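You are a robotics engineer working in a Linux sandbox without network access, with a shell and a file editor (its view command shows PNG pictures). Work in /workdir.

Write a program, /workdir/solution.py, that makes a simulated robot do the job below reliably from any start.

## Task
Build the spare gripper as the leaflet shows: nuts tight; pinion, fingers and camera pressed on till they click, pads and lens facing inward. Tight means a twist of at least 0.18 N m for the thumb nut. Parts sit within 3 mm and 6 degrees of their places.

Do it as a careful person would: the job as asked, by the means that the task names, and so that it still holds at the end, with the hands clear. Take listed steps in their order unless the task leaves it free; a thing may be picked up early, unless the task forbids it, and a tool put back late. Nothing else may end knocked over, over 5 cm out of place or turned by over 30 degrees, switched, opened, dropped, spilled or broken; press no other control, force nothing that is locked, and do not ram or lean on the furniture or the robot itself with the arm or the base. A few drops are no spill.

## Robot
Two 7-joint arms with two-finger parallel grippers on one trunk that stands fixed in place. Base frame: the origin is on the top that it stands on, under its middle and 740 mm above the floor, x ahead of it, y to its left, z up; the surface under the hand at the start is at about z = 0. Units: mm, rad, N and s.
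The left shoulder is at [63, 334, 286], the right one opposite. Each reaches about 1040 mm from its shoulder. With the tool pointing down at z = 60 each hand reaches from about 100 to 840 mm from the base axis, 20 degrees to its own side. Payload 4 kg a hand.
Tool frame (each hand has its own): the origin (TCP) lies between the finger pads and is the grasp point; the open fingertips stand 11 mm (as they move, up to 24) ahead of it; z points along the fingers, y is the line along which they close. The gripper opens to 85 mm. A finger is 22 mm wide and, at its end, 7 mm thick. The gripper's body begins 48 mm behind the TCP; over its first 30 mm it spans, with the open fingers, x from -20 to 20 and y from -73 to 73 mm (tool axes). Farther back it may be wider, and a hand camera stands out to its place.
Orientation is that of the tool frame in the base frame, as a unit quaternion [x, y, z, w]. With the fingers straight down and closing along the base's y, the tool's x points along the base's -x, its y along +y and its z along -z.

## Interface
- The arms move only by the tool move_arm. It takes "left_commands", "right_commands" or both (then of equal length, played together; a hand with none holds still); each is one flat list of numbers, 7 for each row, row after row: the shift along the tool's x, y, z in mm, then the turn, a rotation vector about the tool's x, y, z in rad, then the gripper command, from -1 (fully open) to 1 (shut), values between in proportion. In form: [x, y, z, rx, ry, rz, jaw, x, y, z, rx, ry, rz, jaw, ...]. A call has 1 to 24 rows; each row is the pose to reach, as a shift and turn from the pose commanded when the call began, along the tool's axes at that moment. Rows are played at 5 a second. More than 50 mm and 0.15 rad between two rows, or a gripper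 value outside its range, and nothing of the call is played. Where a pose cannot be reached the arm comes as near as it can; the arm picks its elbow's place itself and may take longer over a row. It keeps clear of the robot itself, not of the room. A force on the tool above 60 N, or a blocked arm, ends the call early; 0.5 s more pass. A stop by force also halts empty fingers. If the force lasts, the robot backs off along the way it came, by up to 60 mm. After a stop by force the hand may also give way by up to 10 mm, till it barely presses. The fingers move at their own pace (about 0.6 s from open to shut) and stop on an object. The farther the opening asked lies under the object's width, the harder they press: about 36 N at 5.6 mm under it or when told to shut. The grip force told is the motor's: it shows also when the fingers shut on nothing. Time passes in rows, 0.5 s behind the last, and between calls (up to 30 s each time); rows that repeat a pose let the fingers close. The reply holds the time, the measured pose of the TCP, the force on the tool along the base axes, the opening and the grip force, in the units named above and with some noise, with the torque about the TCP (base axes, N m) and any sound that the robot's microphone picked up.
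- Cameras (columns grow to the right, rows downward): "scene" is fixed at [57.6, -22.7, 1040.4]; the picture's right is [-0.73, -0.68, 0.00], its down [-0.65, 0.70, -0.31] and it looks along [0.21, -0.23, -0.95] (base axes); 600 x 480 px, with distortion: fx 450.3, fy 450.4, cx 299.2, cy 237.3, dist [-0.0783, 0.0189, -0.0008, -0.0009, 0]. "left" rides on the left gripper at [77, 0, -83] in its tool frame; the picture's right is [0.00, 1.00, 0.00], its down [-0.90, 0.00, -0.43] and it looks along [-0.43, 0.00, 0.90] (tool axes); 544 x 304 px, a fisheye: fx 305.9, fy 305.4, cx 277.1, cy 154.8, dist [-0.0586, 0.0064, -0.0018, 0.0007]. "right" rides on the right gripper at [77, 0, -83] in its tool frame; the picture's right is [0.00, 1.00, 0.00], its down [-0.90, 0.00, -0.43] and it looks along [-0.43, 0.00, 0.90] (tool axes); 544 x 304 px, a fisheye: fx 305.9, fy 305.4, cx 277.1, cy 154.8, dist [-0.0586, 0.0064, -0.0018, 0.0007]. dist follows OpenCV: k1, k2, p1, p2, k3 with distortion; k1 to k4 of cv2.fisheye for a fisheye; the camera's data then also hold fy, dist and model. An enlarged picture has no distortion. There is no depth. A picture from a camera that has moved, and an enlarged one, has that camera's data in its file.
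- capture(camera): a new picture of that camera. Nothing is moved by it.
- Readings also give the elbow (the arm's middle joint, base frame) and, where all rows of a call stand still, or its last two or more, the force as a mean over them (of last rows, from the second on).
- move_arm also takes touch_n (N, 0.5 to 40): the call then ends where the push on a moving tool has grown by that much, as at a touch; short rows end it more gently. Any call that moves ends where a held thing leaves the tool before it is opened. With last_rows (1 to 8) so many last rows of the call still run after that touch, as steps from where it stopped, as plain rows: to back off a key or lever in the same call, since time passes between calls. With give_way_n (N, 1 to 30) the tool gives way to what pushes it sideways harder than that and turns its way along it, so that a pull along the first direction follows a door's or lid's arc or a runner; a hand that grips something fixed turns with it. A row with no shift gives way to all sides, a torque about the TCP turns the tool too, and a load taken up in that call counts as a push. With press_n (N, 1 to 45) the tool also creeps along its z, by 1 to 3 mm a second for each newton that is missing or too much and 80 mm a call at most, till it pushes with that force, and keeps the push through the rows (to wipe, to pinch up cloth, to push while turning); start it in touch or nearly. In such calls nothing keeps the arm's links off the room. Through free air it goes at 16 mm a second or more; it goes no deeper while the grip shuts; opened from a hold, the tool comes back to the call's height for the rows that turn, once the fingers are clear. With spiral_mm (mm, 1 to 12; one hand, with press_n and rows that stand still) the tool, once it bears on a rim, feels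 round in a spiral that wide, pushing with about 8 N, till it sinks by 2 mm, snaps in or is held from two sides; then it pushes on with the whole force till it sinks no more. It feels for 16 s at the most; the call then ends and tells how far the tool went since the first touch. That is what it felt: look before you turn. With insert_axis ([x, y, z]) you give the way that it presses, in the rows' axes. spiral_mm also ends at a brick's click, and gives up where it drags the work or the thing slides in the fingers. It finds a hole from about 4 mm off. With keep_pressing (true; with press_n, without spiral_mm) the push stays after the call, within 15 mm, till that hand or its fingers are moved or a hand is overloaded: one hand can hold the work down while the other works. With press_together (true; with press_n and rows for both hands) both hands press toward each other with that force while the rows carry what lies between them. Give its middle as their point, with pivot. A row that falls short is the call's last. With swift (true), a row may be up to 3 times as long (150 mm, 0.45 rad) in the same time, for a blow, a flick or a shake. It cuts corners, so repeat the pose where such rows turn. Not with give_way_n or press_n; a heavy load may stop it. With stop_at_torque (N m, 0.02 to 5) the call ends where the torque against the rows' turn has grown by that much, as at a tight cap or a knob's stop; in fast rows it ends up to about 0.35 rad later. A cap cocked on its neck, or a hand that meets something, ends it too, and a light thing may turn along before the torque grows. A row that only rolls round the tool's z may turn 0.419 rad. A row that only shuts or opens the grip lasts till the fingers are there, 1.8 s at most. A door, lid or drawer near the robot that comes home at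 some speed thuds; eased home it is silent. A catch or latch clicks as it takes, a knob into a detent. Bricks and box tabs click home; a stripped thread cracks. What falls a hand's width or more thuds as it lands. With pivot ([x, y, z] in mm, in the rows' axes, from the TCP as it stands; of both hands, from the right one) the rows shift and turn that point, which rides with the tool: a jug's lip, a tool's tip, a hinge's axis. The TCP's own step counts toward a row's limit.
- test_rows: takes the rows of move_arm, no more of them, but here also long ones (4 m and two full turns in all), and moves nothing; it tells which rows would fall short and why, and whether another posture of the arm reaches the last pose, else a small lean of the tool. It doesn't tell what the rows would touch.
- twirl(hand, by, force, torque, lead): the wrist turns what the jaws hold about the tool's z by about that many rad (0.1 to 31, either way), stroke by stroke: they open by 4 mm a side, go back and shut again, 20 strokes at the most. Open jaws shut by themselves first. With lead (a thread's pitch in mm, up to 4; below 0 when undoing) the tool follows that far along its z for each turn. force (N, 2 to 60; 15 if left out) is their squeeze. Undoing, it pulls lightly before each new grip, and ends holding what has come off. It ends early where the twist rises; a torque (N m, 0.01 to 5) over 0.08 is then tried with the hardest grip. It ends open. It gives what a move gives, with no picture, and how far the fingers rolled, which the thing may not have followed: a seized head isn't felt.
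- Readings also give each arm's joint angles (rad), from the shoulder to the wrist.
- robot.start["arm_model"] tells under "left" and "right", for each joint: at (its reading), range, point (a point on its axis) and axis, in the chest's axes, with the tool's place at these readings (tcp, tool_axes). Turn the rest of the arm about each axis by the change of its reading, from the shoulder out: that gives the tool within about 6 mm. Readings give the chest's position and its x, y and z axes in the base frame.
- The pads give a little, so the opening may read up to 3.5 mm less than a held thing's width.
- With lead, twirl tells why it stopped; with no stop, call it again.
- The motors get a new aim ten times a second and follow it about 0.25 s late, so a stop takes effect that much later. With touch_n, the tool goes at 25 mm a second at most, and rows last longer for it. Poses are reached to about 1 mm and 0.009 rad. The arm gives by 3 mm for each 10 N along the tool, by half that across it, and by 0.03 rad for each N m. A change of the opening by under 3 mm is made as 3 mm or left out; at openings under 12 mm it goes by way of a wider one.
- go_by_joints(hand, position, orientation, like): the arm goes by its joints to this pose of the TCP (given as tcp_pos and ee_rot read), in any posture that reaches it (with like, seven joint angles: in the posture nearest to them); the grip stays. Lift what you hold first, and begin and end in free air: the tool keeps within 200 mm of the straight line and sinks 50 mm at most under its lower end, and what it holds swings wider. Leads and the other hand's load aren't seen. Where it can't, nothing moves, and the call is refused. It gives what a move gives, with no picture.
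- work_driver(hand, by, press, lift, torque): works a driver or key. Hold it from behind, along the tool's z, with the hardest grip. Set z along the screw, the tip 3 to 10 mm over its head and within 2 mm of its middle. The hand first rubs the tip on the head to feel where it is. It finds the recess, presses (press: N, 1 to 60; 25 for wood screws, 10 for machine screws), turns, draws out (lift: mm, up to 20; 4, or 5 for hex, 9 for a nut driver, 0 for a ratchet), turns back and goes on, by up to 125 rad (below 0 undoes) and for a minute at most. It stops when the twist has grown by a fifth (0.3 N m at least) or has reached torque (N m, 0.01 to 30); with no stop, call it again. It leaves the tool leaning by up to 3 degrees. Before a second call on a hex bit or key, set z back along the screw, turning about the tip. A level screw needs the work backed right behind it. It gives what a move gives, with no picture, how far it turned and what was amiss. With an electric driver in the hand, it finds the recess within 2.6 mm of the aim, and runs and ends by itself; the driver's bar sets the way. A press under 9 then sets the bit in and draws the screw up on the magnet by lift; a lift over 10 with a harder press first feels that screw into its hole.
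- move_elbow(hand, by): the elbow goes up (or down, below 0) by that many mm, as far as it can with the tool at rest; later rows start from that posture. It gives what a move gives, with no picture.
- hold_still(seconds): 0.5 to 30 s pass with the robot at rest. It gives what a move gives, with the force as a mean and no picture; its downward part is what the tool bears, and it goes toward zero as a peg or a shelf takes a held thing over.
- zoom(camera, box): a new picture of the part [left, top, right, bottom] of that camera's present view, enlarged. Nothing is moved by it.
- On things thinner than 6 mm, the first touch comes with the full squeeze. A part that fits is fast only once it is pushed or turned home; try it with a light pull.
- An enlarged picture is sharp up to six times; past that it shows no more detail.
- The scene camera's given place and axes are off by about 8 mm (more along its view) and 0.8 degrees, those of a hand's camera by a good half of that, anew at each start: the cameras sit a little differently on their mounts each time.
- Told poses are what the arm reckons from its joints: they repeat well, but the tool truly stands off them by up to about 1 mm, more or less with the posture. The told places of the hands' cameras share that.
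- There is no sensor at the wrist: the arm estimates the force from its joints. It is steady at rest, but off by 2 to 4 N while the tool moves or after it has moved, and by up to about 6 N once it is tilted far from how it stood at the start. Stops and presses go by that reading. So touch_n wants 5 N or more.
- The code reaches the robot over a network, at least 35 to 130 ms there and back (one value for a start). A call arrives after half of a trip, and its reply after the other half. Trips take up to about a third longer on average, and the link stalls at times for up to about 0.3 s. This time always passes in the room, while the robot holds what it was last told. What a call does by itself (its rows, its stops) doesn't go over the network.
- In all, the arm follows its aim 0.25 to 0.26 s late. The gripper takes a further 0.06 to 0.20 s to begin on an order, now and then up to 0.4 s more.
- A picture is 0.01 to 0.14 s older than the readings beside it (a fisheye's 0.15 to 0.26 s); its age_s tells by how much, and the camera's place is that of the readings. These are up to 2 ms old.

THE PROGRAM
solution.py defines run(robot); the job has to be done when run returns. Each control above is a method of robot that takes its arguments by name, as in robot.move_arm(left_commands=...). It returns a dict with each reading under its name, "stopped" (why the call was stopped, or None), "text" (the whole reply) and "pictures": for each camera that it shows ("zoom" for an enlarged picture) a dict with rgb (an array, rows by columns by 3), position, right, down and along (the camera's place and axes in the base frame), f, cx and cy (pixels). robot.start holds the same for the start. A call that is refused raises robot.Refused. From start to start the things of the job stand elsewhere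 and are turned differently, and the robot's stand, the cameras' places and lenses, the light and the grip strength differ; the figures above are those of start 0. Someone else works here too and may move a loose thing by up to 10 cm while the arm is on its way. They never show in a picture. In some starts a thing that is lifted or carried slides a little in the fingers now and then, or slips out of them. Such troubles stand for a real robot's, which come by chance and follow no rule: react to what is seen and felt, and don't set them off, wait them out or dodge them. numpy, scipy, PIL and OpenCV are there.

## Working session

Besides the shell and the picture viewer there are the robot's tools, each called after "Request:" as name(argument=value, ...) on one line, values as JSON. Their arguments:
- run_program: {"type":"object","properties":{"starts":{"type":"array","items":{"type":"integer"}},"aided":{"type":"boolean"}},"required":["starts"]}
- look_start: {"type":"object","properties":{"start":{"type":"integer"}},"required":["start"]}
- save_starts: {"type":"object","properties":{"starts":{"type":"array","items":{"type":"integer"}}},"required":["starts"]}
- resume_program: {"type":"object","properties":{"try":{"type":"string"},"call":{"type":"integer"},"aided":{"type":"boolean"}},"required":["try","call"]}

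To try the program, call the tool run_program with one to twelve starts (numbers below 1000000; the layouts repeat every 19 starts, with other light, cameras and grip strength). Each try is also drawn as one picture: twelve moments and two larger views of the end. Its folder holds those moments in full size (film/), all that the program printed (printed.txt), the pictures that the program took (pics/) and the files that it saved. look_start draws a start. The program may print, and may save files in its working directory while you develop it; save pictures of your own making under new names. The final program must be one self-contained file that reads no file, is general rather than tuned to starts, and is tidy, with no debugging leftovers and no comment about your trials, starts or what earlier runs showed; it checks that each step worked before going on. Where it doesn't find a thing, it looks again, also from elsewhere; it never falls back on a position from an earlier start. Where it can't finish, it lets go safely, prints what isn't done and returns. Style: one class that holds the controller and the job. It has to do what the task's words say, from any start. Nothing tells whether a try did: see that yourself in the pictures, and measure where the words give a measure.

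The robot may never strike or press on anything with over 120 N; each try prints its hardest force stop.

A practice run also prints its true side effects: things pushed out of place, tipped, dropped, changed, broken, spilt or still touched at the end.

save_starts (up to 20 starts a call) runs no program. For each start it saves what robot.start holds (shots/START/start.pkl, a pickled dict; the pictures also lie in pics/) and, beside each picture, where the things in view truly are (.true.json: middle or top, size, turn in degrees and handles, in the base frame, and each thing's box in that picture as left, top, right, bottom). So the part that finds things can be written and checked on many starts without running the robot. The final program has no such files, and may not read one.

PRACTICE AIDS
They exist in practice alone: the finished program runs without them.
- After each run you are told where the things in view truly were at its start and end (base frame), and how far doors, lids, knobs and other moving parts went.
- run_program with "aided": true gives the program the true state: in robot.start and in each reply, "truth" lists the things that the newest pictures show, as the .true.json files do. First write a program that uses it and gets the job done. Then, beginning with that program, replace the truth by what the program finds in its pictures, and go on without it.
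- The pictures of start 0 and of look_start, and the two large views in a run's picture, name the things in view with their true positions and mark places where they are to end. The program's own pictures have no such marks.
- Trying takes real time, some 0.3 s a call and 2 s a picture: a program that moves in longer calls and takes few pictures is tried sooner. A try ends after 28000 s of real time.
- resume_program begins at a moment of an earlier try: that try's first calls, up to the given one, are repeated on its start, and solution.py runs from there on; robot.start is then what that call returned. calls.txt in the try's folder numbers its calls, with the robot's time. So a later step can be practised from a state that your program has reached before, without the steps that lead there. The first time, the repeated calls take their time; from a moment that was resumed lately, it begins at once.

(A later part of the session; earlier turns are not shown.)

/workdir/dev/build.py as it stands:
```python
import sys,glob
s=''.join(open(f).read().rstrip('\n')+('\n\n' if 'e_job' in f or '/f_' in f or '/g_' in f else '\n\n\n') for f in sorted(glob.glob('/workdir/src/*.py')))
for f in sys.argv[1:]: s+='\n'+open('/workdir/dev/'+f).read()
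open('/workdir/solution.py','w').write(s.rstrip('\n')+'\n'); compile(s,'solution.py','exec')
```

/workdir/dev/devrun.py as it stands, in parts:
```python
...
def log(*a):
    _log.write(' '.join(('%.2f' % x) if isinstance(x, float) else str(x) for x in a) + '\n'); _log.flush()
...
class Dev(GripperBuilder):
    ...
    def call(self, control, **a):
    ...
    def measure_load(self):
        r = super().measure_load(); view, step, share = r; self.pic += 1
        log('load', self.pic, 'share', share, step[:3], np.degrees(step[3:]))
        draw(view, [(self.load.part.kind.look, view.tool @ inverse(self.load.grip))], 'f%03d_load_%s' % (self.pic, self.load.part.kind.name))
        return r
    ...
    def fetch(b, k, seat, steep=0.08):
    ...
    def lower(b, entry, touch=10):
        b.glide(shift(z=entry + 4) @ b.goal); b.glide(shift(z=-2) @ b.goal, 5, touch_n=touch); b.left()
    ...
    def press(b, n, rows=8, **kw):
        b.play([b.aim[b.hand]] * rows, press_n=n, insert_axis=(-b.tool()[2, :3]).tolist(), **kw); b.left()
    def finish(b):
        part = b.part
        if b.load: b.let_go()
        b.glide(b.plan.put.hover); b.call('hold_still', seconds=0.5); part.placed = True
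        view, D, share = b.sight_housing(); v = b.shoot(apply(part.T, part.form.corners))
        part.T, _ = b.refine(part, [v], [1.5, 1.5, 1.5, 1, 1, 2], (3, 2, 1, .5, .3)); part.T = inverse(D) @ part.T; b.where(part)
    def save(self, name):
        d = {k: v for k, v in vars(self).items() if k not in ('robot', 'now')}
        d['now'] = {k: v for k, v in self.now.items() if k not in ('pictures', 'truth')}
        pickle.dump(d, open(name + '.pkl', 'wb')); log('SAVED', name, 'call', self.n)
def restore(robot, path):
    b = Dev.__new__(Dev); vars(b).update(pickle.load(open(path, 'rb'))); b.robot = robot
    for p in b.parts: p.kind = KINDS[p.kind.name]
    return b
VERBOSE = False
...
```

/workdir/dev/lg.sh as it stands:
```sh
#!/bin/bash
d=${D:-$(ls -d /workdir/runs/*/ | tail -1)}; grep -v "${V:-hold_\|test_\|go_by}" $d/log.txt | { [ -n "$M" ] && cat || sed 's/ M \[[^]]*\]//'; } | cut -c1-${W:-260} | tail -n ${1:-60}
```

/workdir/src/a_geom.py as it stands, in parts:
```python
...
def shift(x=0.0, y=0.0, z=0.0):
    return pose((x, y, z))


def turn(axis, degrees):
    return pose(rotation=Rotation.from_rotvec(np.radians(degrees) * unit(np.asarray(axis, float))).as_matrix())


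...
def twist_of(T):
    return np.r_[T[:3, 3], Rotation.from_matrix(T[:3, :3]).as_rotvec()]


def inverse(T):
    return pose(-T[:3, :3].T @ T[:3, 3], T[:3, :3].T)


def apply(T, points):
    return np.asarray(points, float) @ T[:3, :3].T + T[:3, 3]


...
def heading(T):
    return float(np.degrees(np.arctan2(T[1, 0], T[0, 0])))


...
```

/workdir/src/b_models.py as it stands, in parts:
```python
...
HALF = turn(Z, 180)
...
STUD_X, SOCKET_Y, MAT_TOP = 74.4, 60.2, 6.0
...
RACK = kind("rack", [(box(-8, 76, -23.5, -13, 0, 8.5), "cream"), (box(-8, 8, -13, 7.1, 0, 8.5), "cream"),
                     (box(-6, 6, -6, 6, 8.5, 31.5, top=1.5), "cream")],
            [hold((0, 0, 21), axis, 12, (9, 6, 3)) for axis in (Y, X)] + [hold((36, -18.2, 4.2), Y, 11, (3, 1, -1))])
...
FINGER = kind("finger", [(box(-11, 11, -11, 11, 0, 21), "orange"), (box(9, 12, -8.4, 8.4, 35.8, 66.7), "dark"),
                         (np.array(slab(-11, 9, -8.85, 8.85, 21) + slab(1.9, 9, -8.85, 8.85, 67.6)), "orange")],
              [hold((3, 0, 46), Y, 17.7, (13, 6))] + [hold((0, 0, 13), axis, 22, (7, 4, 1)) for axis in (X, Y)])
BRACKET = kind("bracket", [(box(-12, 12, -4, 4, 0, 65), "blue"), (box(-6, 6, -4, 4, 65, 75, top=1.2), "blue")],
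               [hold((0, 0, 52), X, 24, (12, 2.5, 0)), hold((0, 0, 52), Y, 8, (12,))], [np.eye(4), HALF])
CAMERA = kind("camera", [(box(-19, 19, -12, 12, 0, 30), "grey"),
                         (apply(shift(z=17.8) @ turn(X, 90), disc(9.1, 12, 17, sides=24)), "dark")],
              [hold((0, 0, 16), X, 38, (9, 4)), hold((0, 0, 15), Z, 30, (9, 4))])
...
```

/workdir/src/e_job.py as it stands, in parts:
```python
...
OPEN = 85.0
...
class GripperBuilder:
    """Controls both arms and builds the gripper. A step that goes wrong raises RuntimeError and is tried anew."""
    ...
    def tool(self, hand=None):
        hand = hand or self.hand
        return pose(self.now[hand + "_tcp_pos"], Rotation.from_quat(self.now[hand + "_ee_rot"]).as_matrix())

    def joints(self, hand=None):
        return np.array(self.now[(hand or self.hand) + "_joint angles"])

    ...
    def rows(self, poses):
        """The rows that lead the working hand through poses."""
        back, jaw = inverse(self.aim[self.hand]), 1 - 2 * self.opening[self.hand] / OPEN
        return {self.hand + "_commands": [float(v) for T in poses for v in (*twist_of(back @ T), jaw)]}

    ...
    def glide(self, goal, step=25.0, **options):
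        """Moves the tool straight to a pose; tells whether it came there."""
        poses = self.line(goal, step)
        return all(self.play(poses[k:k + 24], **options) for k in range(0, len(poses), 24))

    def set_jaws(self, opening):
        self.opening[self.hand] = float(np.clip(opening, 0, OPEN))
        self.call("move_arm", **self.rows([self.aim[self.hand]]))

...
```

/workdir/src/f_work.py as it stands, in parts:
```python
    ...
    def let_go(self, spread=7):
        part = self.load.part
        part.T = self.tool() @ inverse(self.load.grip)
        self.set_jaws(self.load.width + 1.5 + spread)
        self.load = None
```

```bash
cd /workdir && V=zzz M=1 W=300 dev/lg.sh 80 | sed 's/\[ 1\.[0-9]* .* \(-\?[0-9.]*\) *\]/q7 \1/'
```

```text
  #183 230.60 move_ r {'press_n': 4} [ 74.11   0.09 112.03] lean 0 F [-0.9, -1.5, 4.2] M [0.27, -0.21, 0.2] w 25.20 g 28.90  
left [-0.26  0.31  8.45]
q7 1.01
  #184 231.80 move_ r  [ 74.01   0.19 110.73] lean 0 F [-0.4, -1.2, 1.4] M [0.27, -0.13, 0.2] w 34.50 g 0.20 [ 0.78  0.25 -0.03  2.38  0.01  0.52  1.01] 
  #185 233.50 move_ r  [ 74.01  -0.01 111.53] lean 0 F [0.7, -1.3, 1.1] M [0.21, -0.11, 0.22] w 34.50 g 0.00 [-0.08  0.52 -1.19  2.36  0.78  0.72  1.73] 
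  #186 234.50 move_ r  [ 74.31  -0.11 111.43] lean 0 F [0.6, -0.1, 1.5] M [0.13, -0.16, 0.25] w 25.20 g 29.10 [-0.07  0.52 -1.18  2.35  0.77  0.73  1.72] 
  #187 239.20 move_ r {'stop_at_torque': 0.15} [ 74.32  -0.01 110.53] lean 0 F [1.2, -1.6, 0.9] M [0.27, 0.01, 0.13] w 25.20 g 28.80 q7 -1.96 
  #188 240.20 move_ r  [ 74.32  -0.01 110.43] lean 0 F [0.5, -1.3, 0.7] M [0.31, -0.06, 0.13] w 34.50 g 0.10 q7 -1.96 
  #189 244.80 move_ r  [ 73.92  -0.51 110.63] lean 0 F [-0.1, -0.4, -0.1] M [0.34, -0.14, 0.17] w 34.50 g 0.00 [-0.15  0.88 -1.56  2.36  1.05  1.1   1.34] 
  #190 246.00 move_ r  [ 74.52  -0.21 110.53] lean 0 F [-1.4, -0.4, 0.7] M [0.33, -0.33, 0.21] w 25.20 g 28.40 [-0.15  0.88 -1.56  2.36  1.05  1.1   1.34] 
  #191 250.70 move_ r {'stop_at_torque': 0.15} [ 74.72  -0.11 109.43] lean 0 F [1.2, -0.5, -0.2] M [0.22, -0.09, 0.18] w 25.20 g 29.10 q7 -2.13 
  #192 251.70 move_ r  [ 74.72  -0.21 109.33] lean 0 F [0.7, -0.3, -0.4] M [0.11, -0.08, 0.15] w 34.50 g 0.00 q7 -2.13 
  #193 256.30 move_ r  [ 73.92  -0.01 109.13] lean 0 F [0.1, -0.7, 0.3] M [0.19, -0.28, 0.03] w 34.50 g 0.10 [-0.14  0.79 -1.47  2.36  1.    0.99  1.41] 
  #194 257.50 move_ r  [ 74.32   0.09 110.03] lean 0 F [0.9, -0.6, 1.9] M [0.14, -0.2, 0.09] w 25.20 g 28.70 [-0.15  0.79 -1.47  2.35  1.    1.    1.41] 
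  #195 259.30 move_ r {'stop_at_torque': 0.15} [ 74.12   0.09 109.53] lean 0 F [0.3, 0.7, 1.0] M [0.11, -0.27, 0.2] w 25.20 g 29.00 [-0.04  0.5  -1.12  2.36  0.74  0.7   0.86] stopped in row 3 (right hand): the torque grew by the amount asked; the commanded pose is now the measured one
  #196 260.40 hold_ r {'seconds': 0.5} [ 74.12   0.09 109.53] lean 0 F [0.1, 0.6, 1.0] M [0.09, -0.27, 0.2] w 25.20 g 29.40 [-0.04  0.5  -1.12  2.36  0.74  0.7   0.86] 
  #197 261.40 move_ r  [ 74.12   0.09 109.53] lean 0 F [0.1, 0.5, 0.9] M [0.09, -0.25, 0.22] w 34.50 g 0.00 [-0.04  0.5  -1.12  2.36  0.74  0.7   0.86] 
  #198 262.70 move_ r  [ 73.91   0.59 109.73] lean 0 F [-0.3, -0.9, -1.1] M [0.24, -0.19, 0.08] w 34.50 g 0.00 [-0.15  0.87 -1.54  2.35  1.04  1.08  1.49] 
  #199 264.00 hold_ r {'seconds': 0.5} [ 73.92   0.49 109.73] lean 0 F [-0.3, -0.9, -0.4] M [0.24, -0.22, 0.12] w 34.50 g 0.10 [-0.14  0.86 -1.54  2.35  1.04  1.08  1.48] 
  #200 265.20 move_ r  [ 74.11   0.59 109.73] lean 0 F [0.4, -2.0, -0.2] M [0.25, -0.19, 0.1] w 25.20 g 29.50 [-0.14  0.86 -1.54  2.35  1.04  1.08  1.48] 
  #201 266.00 move_ r  [ 74.11   0.59 109.73] lean 0 F [1.2, -0.8, 0.6] M [0.06, -0.02, 0.09] w 25.20 g 29.00 [-0.15  0.85 -1.52  2.35  1.03  1.07  1.43] 
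[ -0.4    0.3   -0.2    0.24  -0.31 -56.32]
  #202 266.80 move_ r  [ 74.11   0.59 109.73] lean 0 F [-0.7, -0.1, 0.2] M [0.08, -0.26, 0.23] w 25.20 g 28.40 [-0.15  0.84 -1.51  2.35  1.02  1.05  1.38] 
[ -0.4    0.3   -0.2    0.16  -0.15 -52.27]
  #203 267.60 move_ r  [ 74.11   0.59 109.73] lean 0 F [0.0, -1.0, 0.2] M [0.08, -0.25, 0.2] w 25.20 g 28.40 [-0.15  0.82 -1.5   2.35  1.02  1.03  1.32] 
[ -0.4    0.3   -0.2    0.26  -0.18 -48.23]
  #204 268.40 move_ r  [ 74.21   0.59 109.73] lean 0 F [0.8, -0.2, 0.1] M [0.18, -0.13, 0.23] w 25.20 g 28.40 [-0.15  0.8  -1.48  2.35  1.01  1.01  1.26] 
[ -0.46   0.22  -0.2    0.14  -0.13 -44.09]
  #205 269.20 move_ r  [ 74.21   0.59 109.73] lean 0 F [1.1, -0.6, 0.9] M [0.12, -0.1, 0.21] w 25.20 g 28.60 [-0.15  0.79 -1.47  2.35  1.    1.    1.21] 
[ -0.46   0.22  -0.2    0.14  -0.12 -39.96]
  #206 270.00 move_ r  [ 74.21   0.59 109.63] lean 0 F [-0.6, -1.2, 0.9] M [0.28, -0.24, 0.2] w 25.20 g 28.90 [-0.14  0.77 -1.45  2.35  0.99  0.98  1.15] 
[ -0.46   0.22  -0.1    0.13  -0.11 -35.83]
  #207 270.80 move_ r  [ 74.21   0.59 109.63] lean 0 F [0.2, -1.7, 1.6] M [0.38, -0.27, 0.24] w 25.20 g 28.70 [-0.14  0.76 -1.44  2.35  0.98  0.96  1.09] 
[ -0.46   0.22  -0.1    0.13  -0.11 -31.93]
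  #208 271.60 move_ r  [ 74.31   0.59 109.63] lean 0 F [0.5, -1.4, 0.8] M [0.35, -0.21, 0.27] w 25.20 g 29.10 [-0.14  0.75 -1.43  2.35  0.97  0.95  1.04] 
[ -0.52   0.14  -0.1    0.13  -0.1  -27.92]
  #209 272.40 move_ r  [ 74.31   0.59 109.63] lean 0 F [0.4, -0.4, 1.0] M [0.1, -0.06, 0.27] w 25.20 g 28.70 [-0.14  0.73 -1.41  2.35  0.96  0.93  0.99] 
[ -0.52   0.14  -0.1    0.23  -0.13 -24.12]
  #210 273.20 move_ r  [ 74.31   0.59 109.63] lean 0 F [-1.0, -1.1, -0.1] M [0.25, -0.27, 0.22] w 25.20 g 28.80 [-0.14  0.72 -1.4   2.35  0.95  0.92  0.93] 
[ -0.52   0.14  -0.1    0.16   0.03 -19.96]
  #211 274.00 move_ r  [ 74.41   0.59 109.63] lean 0 F [0.4, -2.4, 0.3] M [0.4, -0.23, 0.16] w 25.20 g 29.10 [-0.14  0.7  -1.38  2.35  0.94  0.9   0.88] 
[ -0.58   0.06  -0.1    0.15   0.04 -16.  ]
  #212 274.80 move_ r  [ 74.41   0.59 109.63] lean 0 F [-0.1, -0.1, 0.9] M [0.06, -0.19, 0.26] w 25.20 g 28.90 [-0.13  0.69 -1.36  2.35  0.93  0.88  0.83] 
[ -0.58   0.06  -0.1    0.15   0.05 -12.02]
  #213 276.20 move_ r  [ 74.42   0.59 109.53] lean 0 F [0.0, 0.0, 0.8] M [0.05, -0.2, 0.23] w 34.50 g 0.10 [-0.13  0.69 -1.36  2.35  0.93  0.88  0.83] 
  #214 277.30 hold_ r {'seconds': 0.5} [ 74.42   0.59 109.53] lean 0 F [0.0, 0.1, 0.7] M [0.05, -0.2, 0.24] w 34.50 g 0.10 [-0.13  0.69 -1.36  2.35  0.93  0.88  0.83] 
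real 51.14 0.46
```

```bash
cd /workdir && cat > dev/x1.py <<'E'
def main(robot):
    global VERBOSE
    b = restore(robot, '/workdir/runs/010_start1/s7.pkl')
    b.press(4, 4)
    T0 = b.tool(); axis = shift(*T0[:3, 3]); q7 = b.joints()[6]; log('q7', q7)
    def at(deg, z=0): return axis @ shift(z=z) @ turn(Z, deg) @ inverse(axis) @ T0
    def spin(a0, a1, z0, z1, step=23, **kw):
        n = int(abs(a1 - a0) / step) + 1
        back = inverse(b.aim[b.hand]); jaw = 1 - 2 * b.opening[b.hand] / OPEN; rows = []
        for k in range(1, n + 1):
            T = at(a0 + (a1 - a0) * k / n, z0 + (z1 - z0) * k / n); s = twist_of(back @ T)
            rows += [*s[:3], *(-T0[2, :3] * -np.radians((a1 - a0) * k / n)), jaw]
        r = GripperBuilder.call(b, 'move_arm', right_commands=[float(v) for v in rows], **kw); b.n += 1
        b.aim[b.hand] = T if not r['stopped'] else b.tool(); return r
    b.set_jaws(34); hi = 30; spin(0, hi, 0, 0); z = -1
    def jaws(w): b.opening['right'] = w; GripperBuilder.call(b, 'move_arm', **b.rows([b.aim['right']])); b.n += 1
    for i in range(11):
        jaws(0); r = spin(hi, hi - 180, z, z - 0.5, stop_at_torque=0.3); z -= 0.5; log(i, r['stopped'], r['right_wrist_torque'], r['right_width'], b.joints(), r['right_elbow'])
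        jaws(32); spin(hi - 180, hi, z, z)
    jaws(0); spin(hi, hi - 120, z, z - .33); z -= .33; a = hi - 120; jaws(32); spin(a, hi, z, z); a = hi; jaws(0)
    for k in range(36):
        r = spin(a, a - 5, z, z); a -= 5; log(5 * k + 5, r['right_wrist_torque'][2], r['right_width'], r['right_force'], '%.1f' % (heading(inverse(at(a, z)) @ b.tool())), [l for l in r['text'].split('\n') if 'heard' in l])
    jaws(32); spin(a, hi, z, z); a = hi; m = []
    for k in range(12):
        r = spin(a, a - 5, z, z); a -= 5; m.append(r['right_wrist_torque'][2])
    log(m, b.n)
E
python dev/build.py devrun.py x1.py
```

```text
(no output)
```

Request:
resume_program(try="010_start1", call=182, aided=true)

```text
start 1: the program ran to its end; ended at 377 s after 102 calls; force stops 0; side effects: none; picture: runs/015_start1/film.png
truly, at the start (base frame, mm): servo motor middle [459.0, 106.0, 23.0], turned 30.0 degrees; toothed rack middle [406.0, -91.0, 20.0], turned -168.0 degrees; toothed rack middle [153.0, 181.0, 22.0], turned 135.0 degrees; slotted cover middle [337.0, -260.0, 21.0], turned -90.0 degrees; camera bracket middle [257.0, -310.0, 47.0], turned -90.0 degrees; thumb nut middle [418.0, 213.0, 8.0], turned -100.0 degrees; gripper finger middle [127.0, -128.0, 10.0], turned 131.0 degrees; thumb nut middle [275.0, 229.0, 8.0], turned -124.0 degrees; gripper finger middle [470.0, -200.0, 10.0], turned -169.0 degrees; brass pinion middle [363.0, 92.0, 11.0], turned 161.0 degrees; wrist camera middle [261.0, -240.0, 21.0], turned -129.0 degrees; gripper leaflet middle [650.0, -180.0, 133.0], turned -98.0 degrees; small peg board middle [262.0, 291.0, 79.0], turned 180.0 degrees; gripper housing middle [249.0, -70.0, 47.0], turned -90.0 degrees
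truly, at the end (base frame, mm): toothed rack middle [228.0, -69.0, 78.0], turned -90.0 degrees; toothed rack middle [245.0, -68.0, 78.0], turned 90.0 degrees; slotted cover middle [237.0, -69.0, 75.0], turned -90.0 degrees; camera bracket middle [257.0, -310.0, 47.0], turned -90.0 degrees; thumb nut middle [237.0, -144.0, 85.0], turned -117.0 degrees; gripper finger middle [127.0, -128.0, 10.0], turned 131.0 degrees; thumb nut middle [275.0, 229.0, 8.0], turned -124.0 degrees; gripper finger middle [470.0, -200.0, 10.0], turned -169.0 degrees; wrist camera middle [261.0, -240.0, 21.0], turned -129.0 degrees; gripper housing middle [249.0, -70.0, 47.0], turned -90.0 degrees; small peg board middle [262.0, 291.0, 79.0], turned 180.0 degrees; gripper leaflet middle [650.0, -180.0, 133.0], turned -98.0 degrees; stand foot middle [246.0, 550.0, 21.0], turned -90.0 degrees; hexagon plug middle [211.0, 398.0, 18.0], turned -90.0 degrees; hexagon plug middle [301.0, 398.0, 18.0], turned -90.0 degrees; hexagon plug middle [211.0, 338.0, 18.0], turned -90.0 degrees
```

```bash
cd /workdir && V=zzz M=1 W=300 dev/lg.sh 52
```

```text
left [-0.26  0.31  8.45]
q7 1.01
  #184 231.80 move_ r  [ 74.01   0.19 110.73] lean 0 F [-0.4, -1.2, 1.4] M [0.27, -0.13, 0.2] w 34.50 g 0.20  
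0 None [0.14, -0.06, 0.24] 25.20 [ 1.76  0.46  1.26  2.41 -0.7   0.71 -0.74] [33.9, -140.0, 661.0]
1 None [0.24, -0.12, 0.15] 25.20 [ 1.33  0.28  0.64  2.4  -0.32  0.54 -1.22] [95.2, -216.0, 688.9]
2 None [0.21, -0.21, 0.12] 25.20 [ 1.18  0.26  0.46  2.4  -0.23  0.52 -1.32] [107.9, -228.9, 691.0]
3 None [0.18, -0.12, 0.16] 25.20 [ 1.16  0.26  0.42  2.4  -0.21  0.52 -1.36] [110.1, -230.9, 691.9]
4 None [0.29, -0.27, 0.22] 25.20 [ 1.15  0.26  0.41  2.4  -0.22  0.52 -1.34] [110.7, -231.1, 691.0]
5 None [0.19, -0.18, 0.19] 25.20 [ 1.15  0.26  0.42  2.4  -0.22  0.51 -1.34] [111.0, -230.0, 691.0]
6 None [0.25, -0.2, 0.09] 25.20 [ 1.05  0.26  0.29  2.4  -0.15  0.5  -1.42] [119.0, -238.1, 692.2]
7 None [0.15, -0.21, 0.18] 25.20 [ 1.12  0.26  0.38  2.4  -0.2   0.5  -1.36] [114.0, -231.9, 691.1]
8 None [0.21, -0.02, 0.17] 25.20 [ 1.07  0.27  0.32  2.4  -0.18  0.5  -1.39] [118.9, -234.2, 691.0]
9 None [0.36, -0.14, 0.21] 25.20 [ 1.07  0.27  0.32  2.4  -0.18  0.5  -1.39] [119.0, -233.9, 690.9]
10 None [0.22, 0.11, 0.23] 25.20 [ 1.04  0.26  0.28  2.4  -0.16  0.49 -1.41] [121.1, -236.9, 691.9]
5 0.22 25.20 [1.0, -0.8, 1.1] 0.0 []
10 0.17 25.20 [-0.2, -1.4, 0.4] -0.2 []
15 0.19 25.20 [0.4, -1.2, 0.5] -0.0 []
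20 -0.02 25.20 [-1.1, -0.1, -0.4] 0.0 []
25 0.10 25.20 [-0.6, -0.3, 0.2] -0.1 []
30 0.19 25.20 [-0.7, 0.3, -0.5] -0.2 []
35 0.08 25.20 [0.0, -0.7, 0.1] -0.1 []
40 0.20 25.20 [0.7, -0.4, -0.2] 0.2 []
45 0.14 25.20 [-1.2, -1.1, 1.1] -0.2 []
50 0.28 25.20 [0.4, -1.2, 0.5] -0.1 []
55 0.28 25.20 [0.6, -0.8, 0.6] 0.1 []
60 0.21 25.20 [0.4, -0.7, 1.0] -0.3 []
65 0.25 25.20 [-0.6, -1.6, 1.5] -0.3 []
70 0.37 25.20 [0.5, -1.6, 0.6] -0.4 []
75 0.38 25.20 [1.7, -0.7, 0.7] -0.3 []
80 0.34 25.20 [2.8, -1.2, -0.3] -0.4 []
85 0.44 25.20 [0.6, -2.0, 0.1] -0.6 []
90 0.59 25.50 [1.6, -2.3, 2.1] -0.7 []
95 0.39 25.50 [-0.3, -1.3, 0.7] -0.5 []
100 0.35 26.10 [1.3, -1.5, 0.7] -0.4 []
105 0.24 26.10 [0.2, -1.8, 0.2] -0.4 []
110 0.23 25.50 [-1.6, 0.7, 0.7] -0.1 []
115 0.13 25.20 [1.5, -0.5, 1.6] -0.3 []
120 0.46 25.50 [-0.3, -0.7, -0.2] -0.6 []
125 0.38 25.50 [-0.1, -0.6, 1.0] -0.6 []
130 0.32 26.10 [0.7, 0.2, 0.2] -0.6 []
135 0.23 26.10 [-0.3, -0.7, 0.4] -0.2 []
140 0.29 25.50 [0.1, -0.9, 0.0] -0.1 []
145 0.38 25.20 [-0.1, -0.2, 0.3] -0.2 []
150 0.41 25.20 [0.1, -0.6, 0.5] -0.4 []
155 0.42 25.50 [-0.7, -0.3, 0.1] -0.5 []
160 0.34 26.10 [-0.1, 0.1, 0.8] -0.5 []
165 0.31 26.10 [0.6, -0.9, 0.9] -0.1 []
170 0.32 25.50 [0.2, 0.8, 1.2] -0.3 []
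175 0.29 25.20 [0.0, 0.4, 0.4] -0.1 []
180 0.51 25.20 [-0.3, -0.9, 0.4] -0.4 []
[0.21, 0.17, 0.28, 0.12, 0.11, 0.14, 0.09, 0.14, 0.24, 0.23, 0.21, 0.16] 284
real 150.67 0.56
```

```bash
cd /workdir && cat > dev/x1.py <<'E'
def main(robot):
    b = restore(robot, '/workdir/runs/010_start1/s7.pkl'); b.n = 284
    b.call('hold_still', seconds=0.5); b.aim['right'] = b.tool(); b.opening['right'] = 32
    b.part.T = b.housing.T @ shift(STUD_X, 0, 77.2); b.part.placed = True; b.load = None
    b.glide(shift(z=70) @ b.tool())
    for p in b.parts:
        if p.kind is RACK and apply(inverse(b.housing.T), p.T[:3, 3])[0] > 0: p.T = b.housing.T @ HALF @ shift(-34, 0, 62)
    def push(h, ns):
        part = b.part
        if b.load: b.let_go()
        b.glide(shift(z=h) @ b.tool()); b.set_jaws(0)
    for T in (np.eye(4), HALF):
        b.fetch(FINGER, T @ shift(-34, 0, 77.5), 0.08); b.save('s8'); b.lower(17, 6)
        for n in (6, 12, 20, 30): b.press(n, 6)
        b.measure_load(); b.finish()
    b.save('s9')
    b.fetch(BRACKET, shift(0, SOCKET_Y, 18)); b.lower(25, 6)
    for n in (6, 12): b.press(n, 6)
    b.finish(); b.save('s10')
    b.fetch(CAMERA, inverse(b.housing.T) @ b.part.T @ (HALF if abs(heading(inverse(b.housing.T) @ b.part.T)) > 90 else np.eye(4)) @ shift(z=65)); b.save('s11'); b.lower(11, 6)
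    for n in (6, 12, 20, 30): b.press(n, 6)
    b.finish(); b.save('s12')
E
python dev/build.py devrun.py x1.py
```

```text
(no output)
```

Request:
resume_program(try="015_start1", call=284, aided=true)

```text
start 1: the program ran to its end; ended at 496 s after 56 calls; force stops 0; side effects: g finger1 is still touched; picture: runs/016_start1/film.png
truly, at the start (base frame, mm): servo motor middle [459.0, 106.0, 23.0], turned 30.0 degrees; toothed rack middle [406.0, -91.0, 20.0], turned -168.0 degrees; toothed rack middle [153.0, 181.0, 22.0], turned 135.0 degrees; slotted cover middle [337.0, -260.0, 21.0], turned -90.0 degrees; camera bracket middle [257.0, -310.0, 47.0], turned -90.0 degrees; thumb nut middle [418.0, 213.0, 8.0], turned -100.0 degrees; gripper finger middle [127.0, -128.0, 10.0], turned 131.0 degrees; thumb nut middle [275.0, 229.0, 8.0], turned -124.0 degrees; gripper finger middle [470.0, -200.0, 10.0], turned -169.0 degrees; brass pinion middle [363.0, 92.0, 11.0], turned 161.0 degrees; wrist camera middle [261.0, -240.0, 21.0], turned -129.0 degrees; gripper leaflet middle [650.0, -180.0, 133.0], turned -98.0 degrees; small peg board middle [262.0, 291.0, 79.0], turned 180.0 degrees; gripper housing middle [249.0, -70.0, 47.0], turned -90.0 degrees
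truly, at the end (base frame, mm): toothed rack middle [228.0, -69.0, 78.0], turned -90.0 degrees; toothed rack middle [245.0, -68.0, 78.0], turned 90.0 degrees; slotted cover middle [237.0, -69.0, 75.0], turned -90.0 degrees; camera bracket middle [257.0, -310.0, 47.0], turned -90.0 degrees; thumb nut middle [237.0, -144.0, 85.0], turned -117.0 degrees; gripper finger middle [236.0, -36.0, 112.0], turned -90.0 degrees; thumb nut middle [275.0, 229.0, 8.0], turned -124.0 degrees; gripper finger middle [469.0, -201.0, 66.0], turned -171.0 degrees; wrist camera middle [261.0, -240.0, 21.0], turned -129.0 degrees; gripper leaflet middle [650.0, -180.0, 133.0], turned -98.0 degrees; gripper housing middle [249.0, -70.0, 47.0], turned -90.0 degrees
```

```bash
cd /workdir && dev/lg.sh 130 | grep -v "move_ .  \["
```

```text
===== finger
fit 36 finger share 0.77 change [-0.08  0.04  0.03  0.09  0.01 -0.21]
plan 9.21 right 33.04 60.01 1.45
fit 37 finger share 0.90 change [-0.16 -0.16  0.09 -0.67  0.14 -0.  ]
  #299 418.90 move_ r {'touch_n': 12} [  65.34 -117.21   28.5 ] lean 32 F [-0.3, -1.4, 0.2] w 32.50 g 0.10  
load 38 share 0.78 [ 0.19 -0.02  0.07] [-0.    2.55 -0.18]
fit 39 housing share 0.73 change [ 0.03 -0.17  0.03 -0.    0.   -0.07]
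SAVED s8 call 307
  #309 435.80 move_ r {'touch_n': 6} [-34.11  18.04 101.86] lean 63 F [0.7, -0.7, 1.4] w 22.00 g 29.50  stopped in row 5 (right hand): TOUCH
left [-0.17  0.54  2.01]
  #310 437.60 move_ r {'press_n': 6} [-34.11  17.94 101.56] lean 63 F [2.4, -0.5, 5.2] w 22.00 g 28.90  
left [-0.17  0.44  1.71]
  #311 439.40 move_ r {'press_n': 12} [-34.11  18.14 101.06] lean 63 F [2.7, -1.0, 11.8] w 22.00 g 28.70  
left [-0.17  0.64  1.21]
  #312 441.20 move_ r {'press_n': 20} [-34.41  18.74 100.16] lean 63 F [1.9, -1.0, 20.0] w 22.00 g 28.80  heard: snap
left [-0.47  1.24  0.31]
  #313 443.00 move_ r {'press_n': 30} [-34.4   18.44  98.56] lean 64 F [2.6, 0.2, 28.2] w 22.00 g 28.80  
left [-0.47  0.94 -1.29]
load 40 share 0.52 [-1.63  0.11 -0.75] [ 0.08  2.32 -0.09]
fit 41 housing share 0.71 change [-0.06 -0.22 -0.03 -0.    0.01 -0.12]
fit 42 finger share 0.85 change [-0.52 -0.47  0.48  0.28 -0.04 -0.73]
where finger [-34.28  -0.31 112.51] origin [-34.93   0.62  78.73] up [ 0.   -0.03  1.  ] yaw -0.79
===== finger
fit 43 finger share 0.81 change [ 0.01  0.02 -0.    0.12 -0.01  0.03]
plan 8.95 left 55.57 37.49 1.40
fit 44 finger share 0.90 change [-1.08 -0.27  0.49 -0.56  0.12 -0.01]
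  #337 493.70 move_ l {'touch_n': 12} [131.63 234.69  24.3 ] lean 55 F [-3.2, -0.7, 0.2] w 33.60 g 0.00  
Traceback (most recent call last):
  File "solution.py", line 1061, in run
    try: main(robot)
         ~~~~^^^^^^^
  File "solution.py", line 1077, in main
    b.fetch(FINGER, T @ shift(-34, 0, 77.5), 0.08); b.save('s8'); b.lower(17, 6)
    ~~~~~~~^^^^^^^^^^^^^^^^^^^^^^^^^^^^^^^^^^^^^^^
  File "solution.py", line 1033, in fetch
  File "solution.py", line 878, in hover
    self.travel(hand, q, way.hover)
    ~~~~~~~~~~~^^^^^^^^^^^^^^^^^^^^
  File "solution.py", line 997, in travel
    t = time.time(); super().travel(hand, goal, T)
                     ~~~~~~~~~~~~~~^^^^^^^^^^^^^^^
  File "solution.py", line 716, in travel
    self.swing(hand, via)
    ~~~~~~~~~~^^^^^^^^^^^
  File "solution.py", line 697, in swing
                      orientation=Rotation.from_matrix(T[:3, :3]).as_quat().tolist())
  File "solution.py", line 976, in call
    try: r = super().call(control, **a)
             ~~~~~~~~~~~~^^^^^^^^^^^^^^
  File "solution.py", line 588, in call
    raise RuntimeError(f"{control} was refused: {refusal}") from None

real 86.60 6.14
```

```bash
cd /workdir && V=zzz W=420 dev/lg.sh 100 | grep "go_by\|refused"
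```

```text
  #287 386.20 go_by r  [  -4.74 -104.02  121.96] lean 30 F [0.2, 0.4, 0.2] w 32.50 g 0.00 [ 1.3   0.58  0.02  1.88 -0.02  1.19  1.92] 
  #290 399.10 go_by r  [ 60.34 -99.73 136.6 ] lean 0 F [0.1, -0.2, 0.5] w 32.50 g 0.10 [ 1.28  0.08  0.09  2.46 -0.02  0.61 -1.7 ] 
  #293 407.80 go_by r  [ 48.81 -83.25 150.3 ] lean 5 F [0.9, 0.1, -0.3] w 32.50 g 0.10 [ 0.92  0.14 -0.34  2.33  0.15  0.75  0.02] 
  #294 415.50 go_by r  [  64.3  -117.32   83.2 ] lean 33 F [0.5, -0.8, -0.1] w 32.50 g 0.00 [ 0.52  0.75 -0.72  2.12  0.25  0.97  2.42] 
  #302 424.20 go_by r  [ 111.41 -157.76  169.23] lean 52 F [0.9, -1.8, -0.3] w 22.00 g 28.90 [ 0.62  0.64 -0.52  2.09 -0.06  1.32  1.8 ] 
  #303 431.30 go_by r  [-33.74  17.83 155.46] lean 60 F [-0.9, -0.1, -0.3] w 22.00 g 29.00 [ 0.56  0.92 -0.    1.48 -0.48  1.7  -0.38] 
  #320 452.40 go_by r  [ 92.9  278.12 122.68] lean 30 F [0.2, -0.6, 0.1] w 30.70 g 0.10 [ 0.48  0.95  0.04  1.09  0.16  1.59 -1.57] 
  #323 459.00 go_by r  [ 82.25 177.1  128.96] lean 38 F [0.5, 0.1, 0.5] w 30.70 g 0.10 [ 0.57  0.88  0.07  1.3   0.05  1.61 -0.06] 
  #324 466.90 go_by r  [ 69.16 236.58 122.66] lean 30 F [0.2, -0.8, 0.4] w 30.70 g 0.00 [ 0.6   0.83 -0.05  1.34  0.33  1.42  2.41] 
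  #327 472.30 go_by r  [-85.84  87.81 458.64] lean 21 F [0.4, -0.7, 0.3] w 30.70 g 0.10 [ 0.83  0.1  -0.3   1.34  0.29  1.44  2.25] 
  #328 475.40 go_by r  [  28.57 -222.36  672.16] lean 60 F [1.8, -0.6, -0.4] w 30.70 g 0.00 [ 1.7  -0.38 -0.68  1.34  0.8   1.76  1.6 ] 
  #329 479.90 go_by r  [ 410.25 -435.87  420.18] lean 0 F [0.4, -0.2, 0.1] w 30.70 g 0.10 [ 1.68 -0.55 -1.11  1.5  -0.51  1.87  0.79] 
  #330 483.60 go_by l  [-515.37  320.48  448.79] lean 46 F [-0.2, 0.2, 1.6] w 85.30 g 0.00 [ 0.29  0.    0.26  1.7   0.59  0.84 -0.31] 
  #331 486.90 go_by l  [-79.54 448.02 417.2 ] lean 65 F [-1.4, -2.2, 2.1] w 85.30 g 0.00 [ 0.24  0.35 -0.25  1.68  0.92 -0.03 -0.17] 
  #332 489.70 go_by l  [132.1  232.48  79.4 ] lean 56 F [-3.6, -0.3, 1.2] w 85.30 g 0.00 [ 0.64  0.91 -0.05  1.83  0.96 -0.67 -0.36] 
  #340 go_by_joints was refused: it found no way there; nothing moved
    reply = self.call("go_by_joints", hand=hand, position=T[:3, 3].tolist(), like=goal.tolist(),
    raise RuntimeError(f"{control} was refused: {refusal}") from None
RuntimeError: go_by_joints was refused: it found no way there; nothing moved
```

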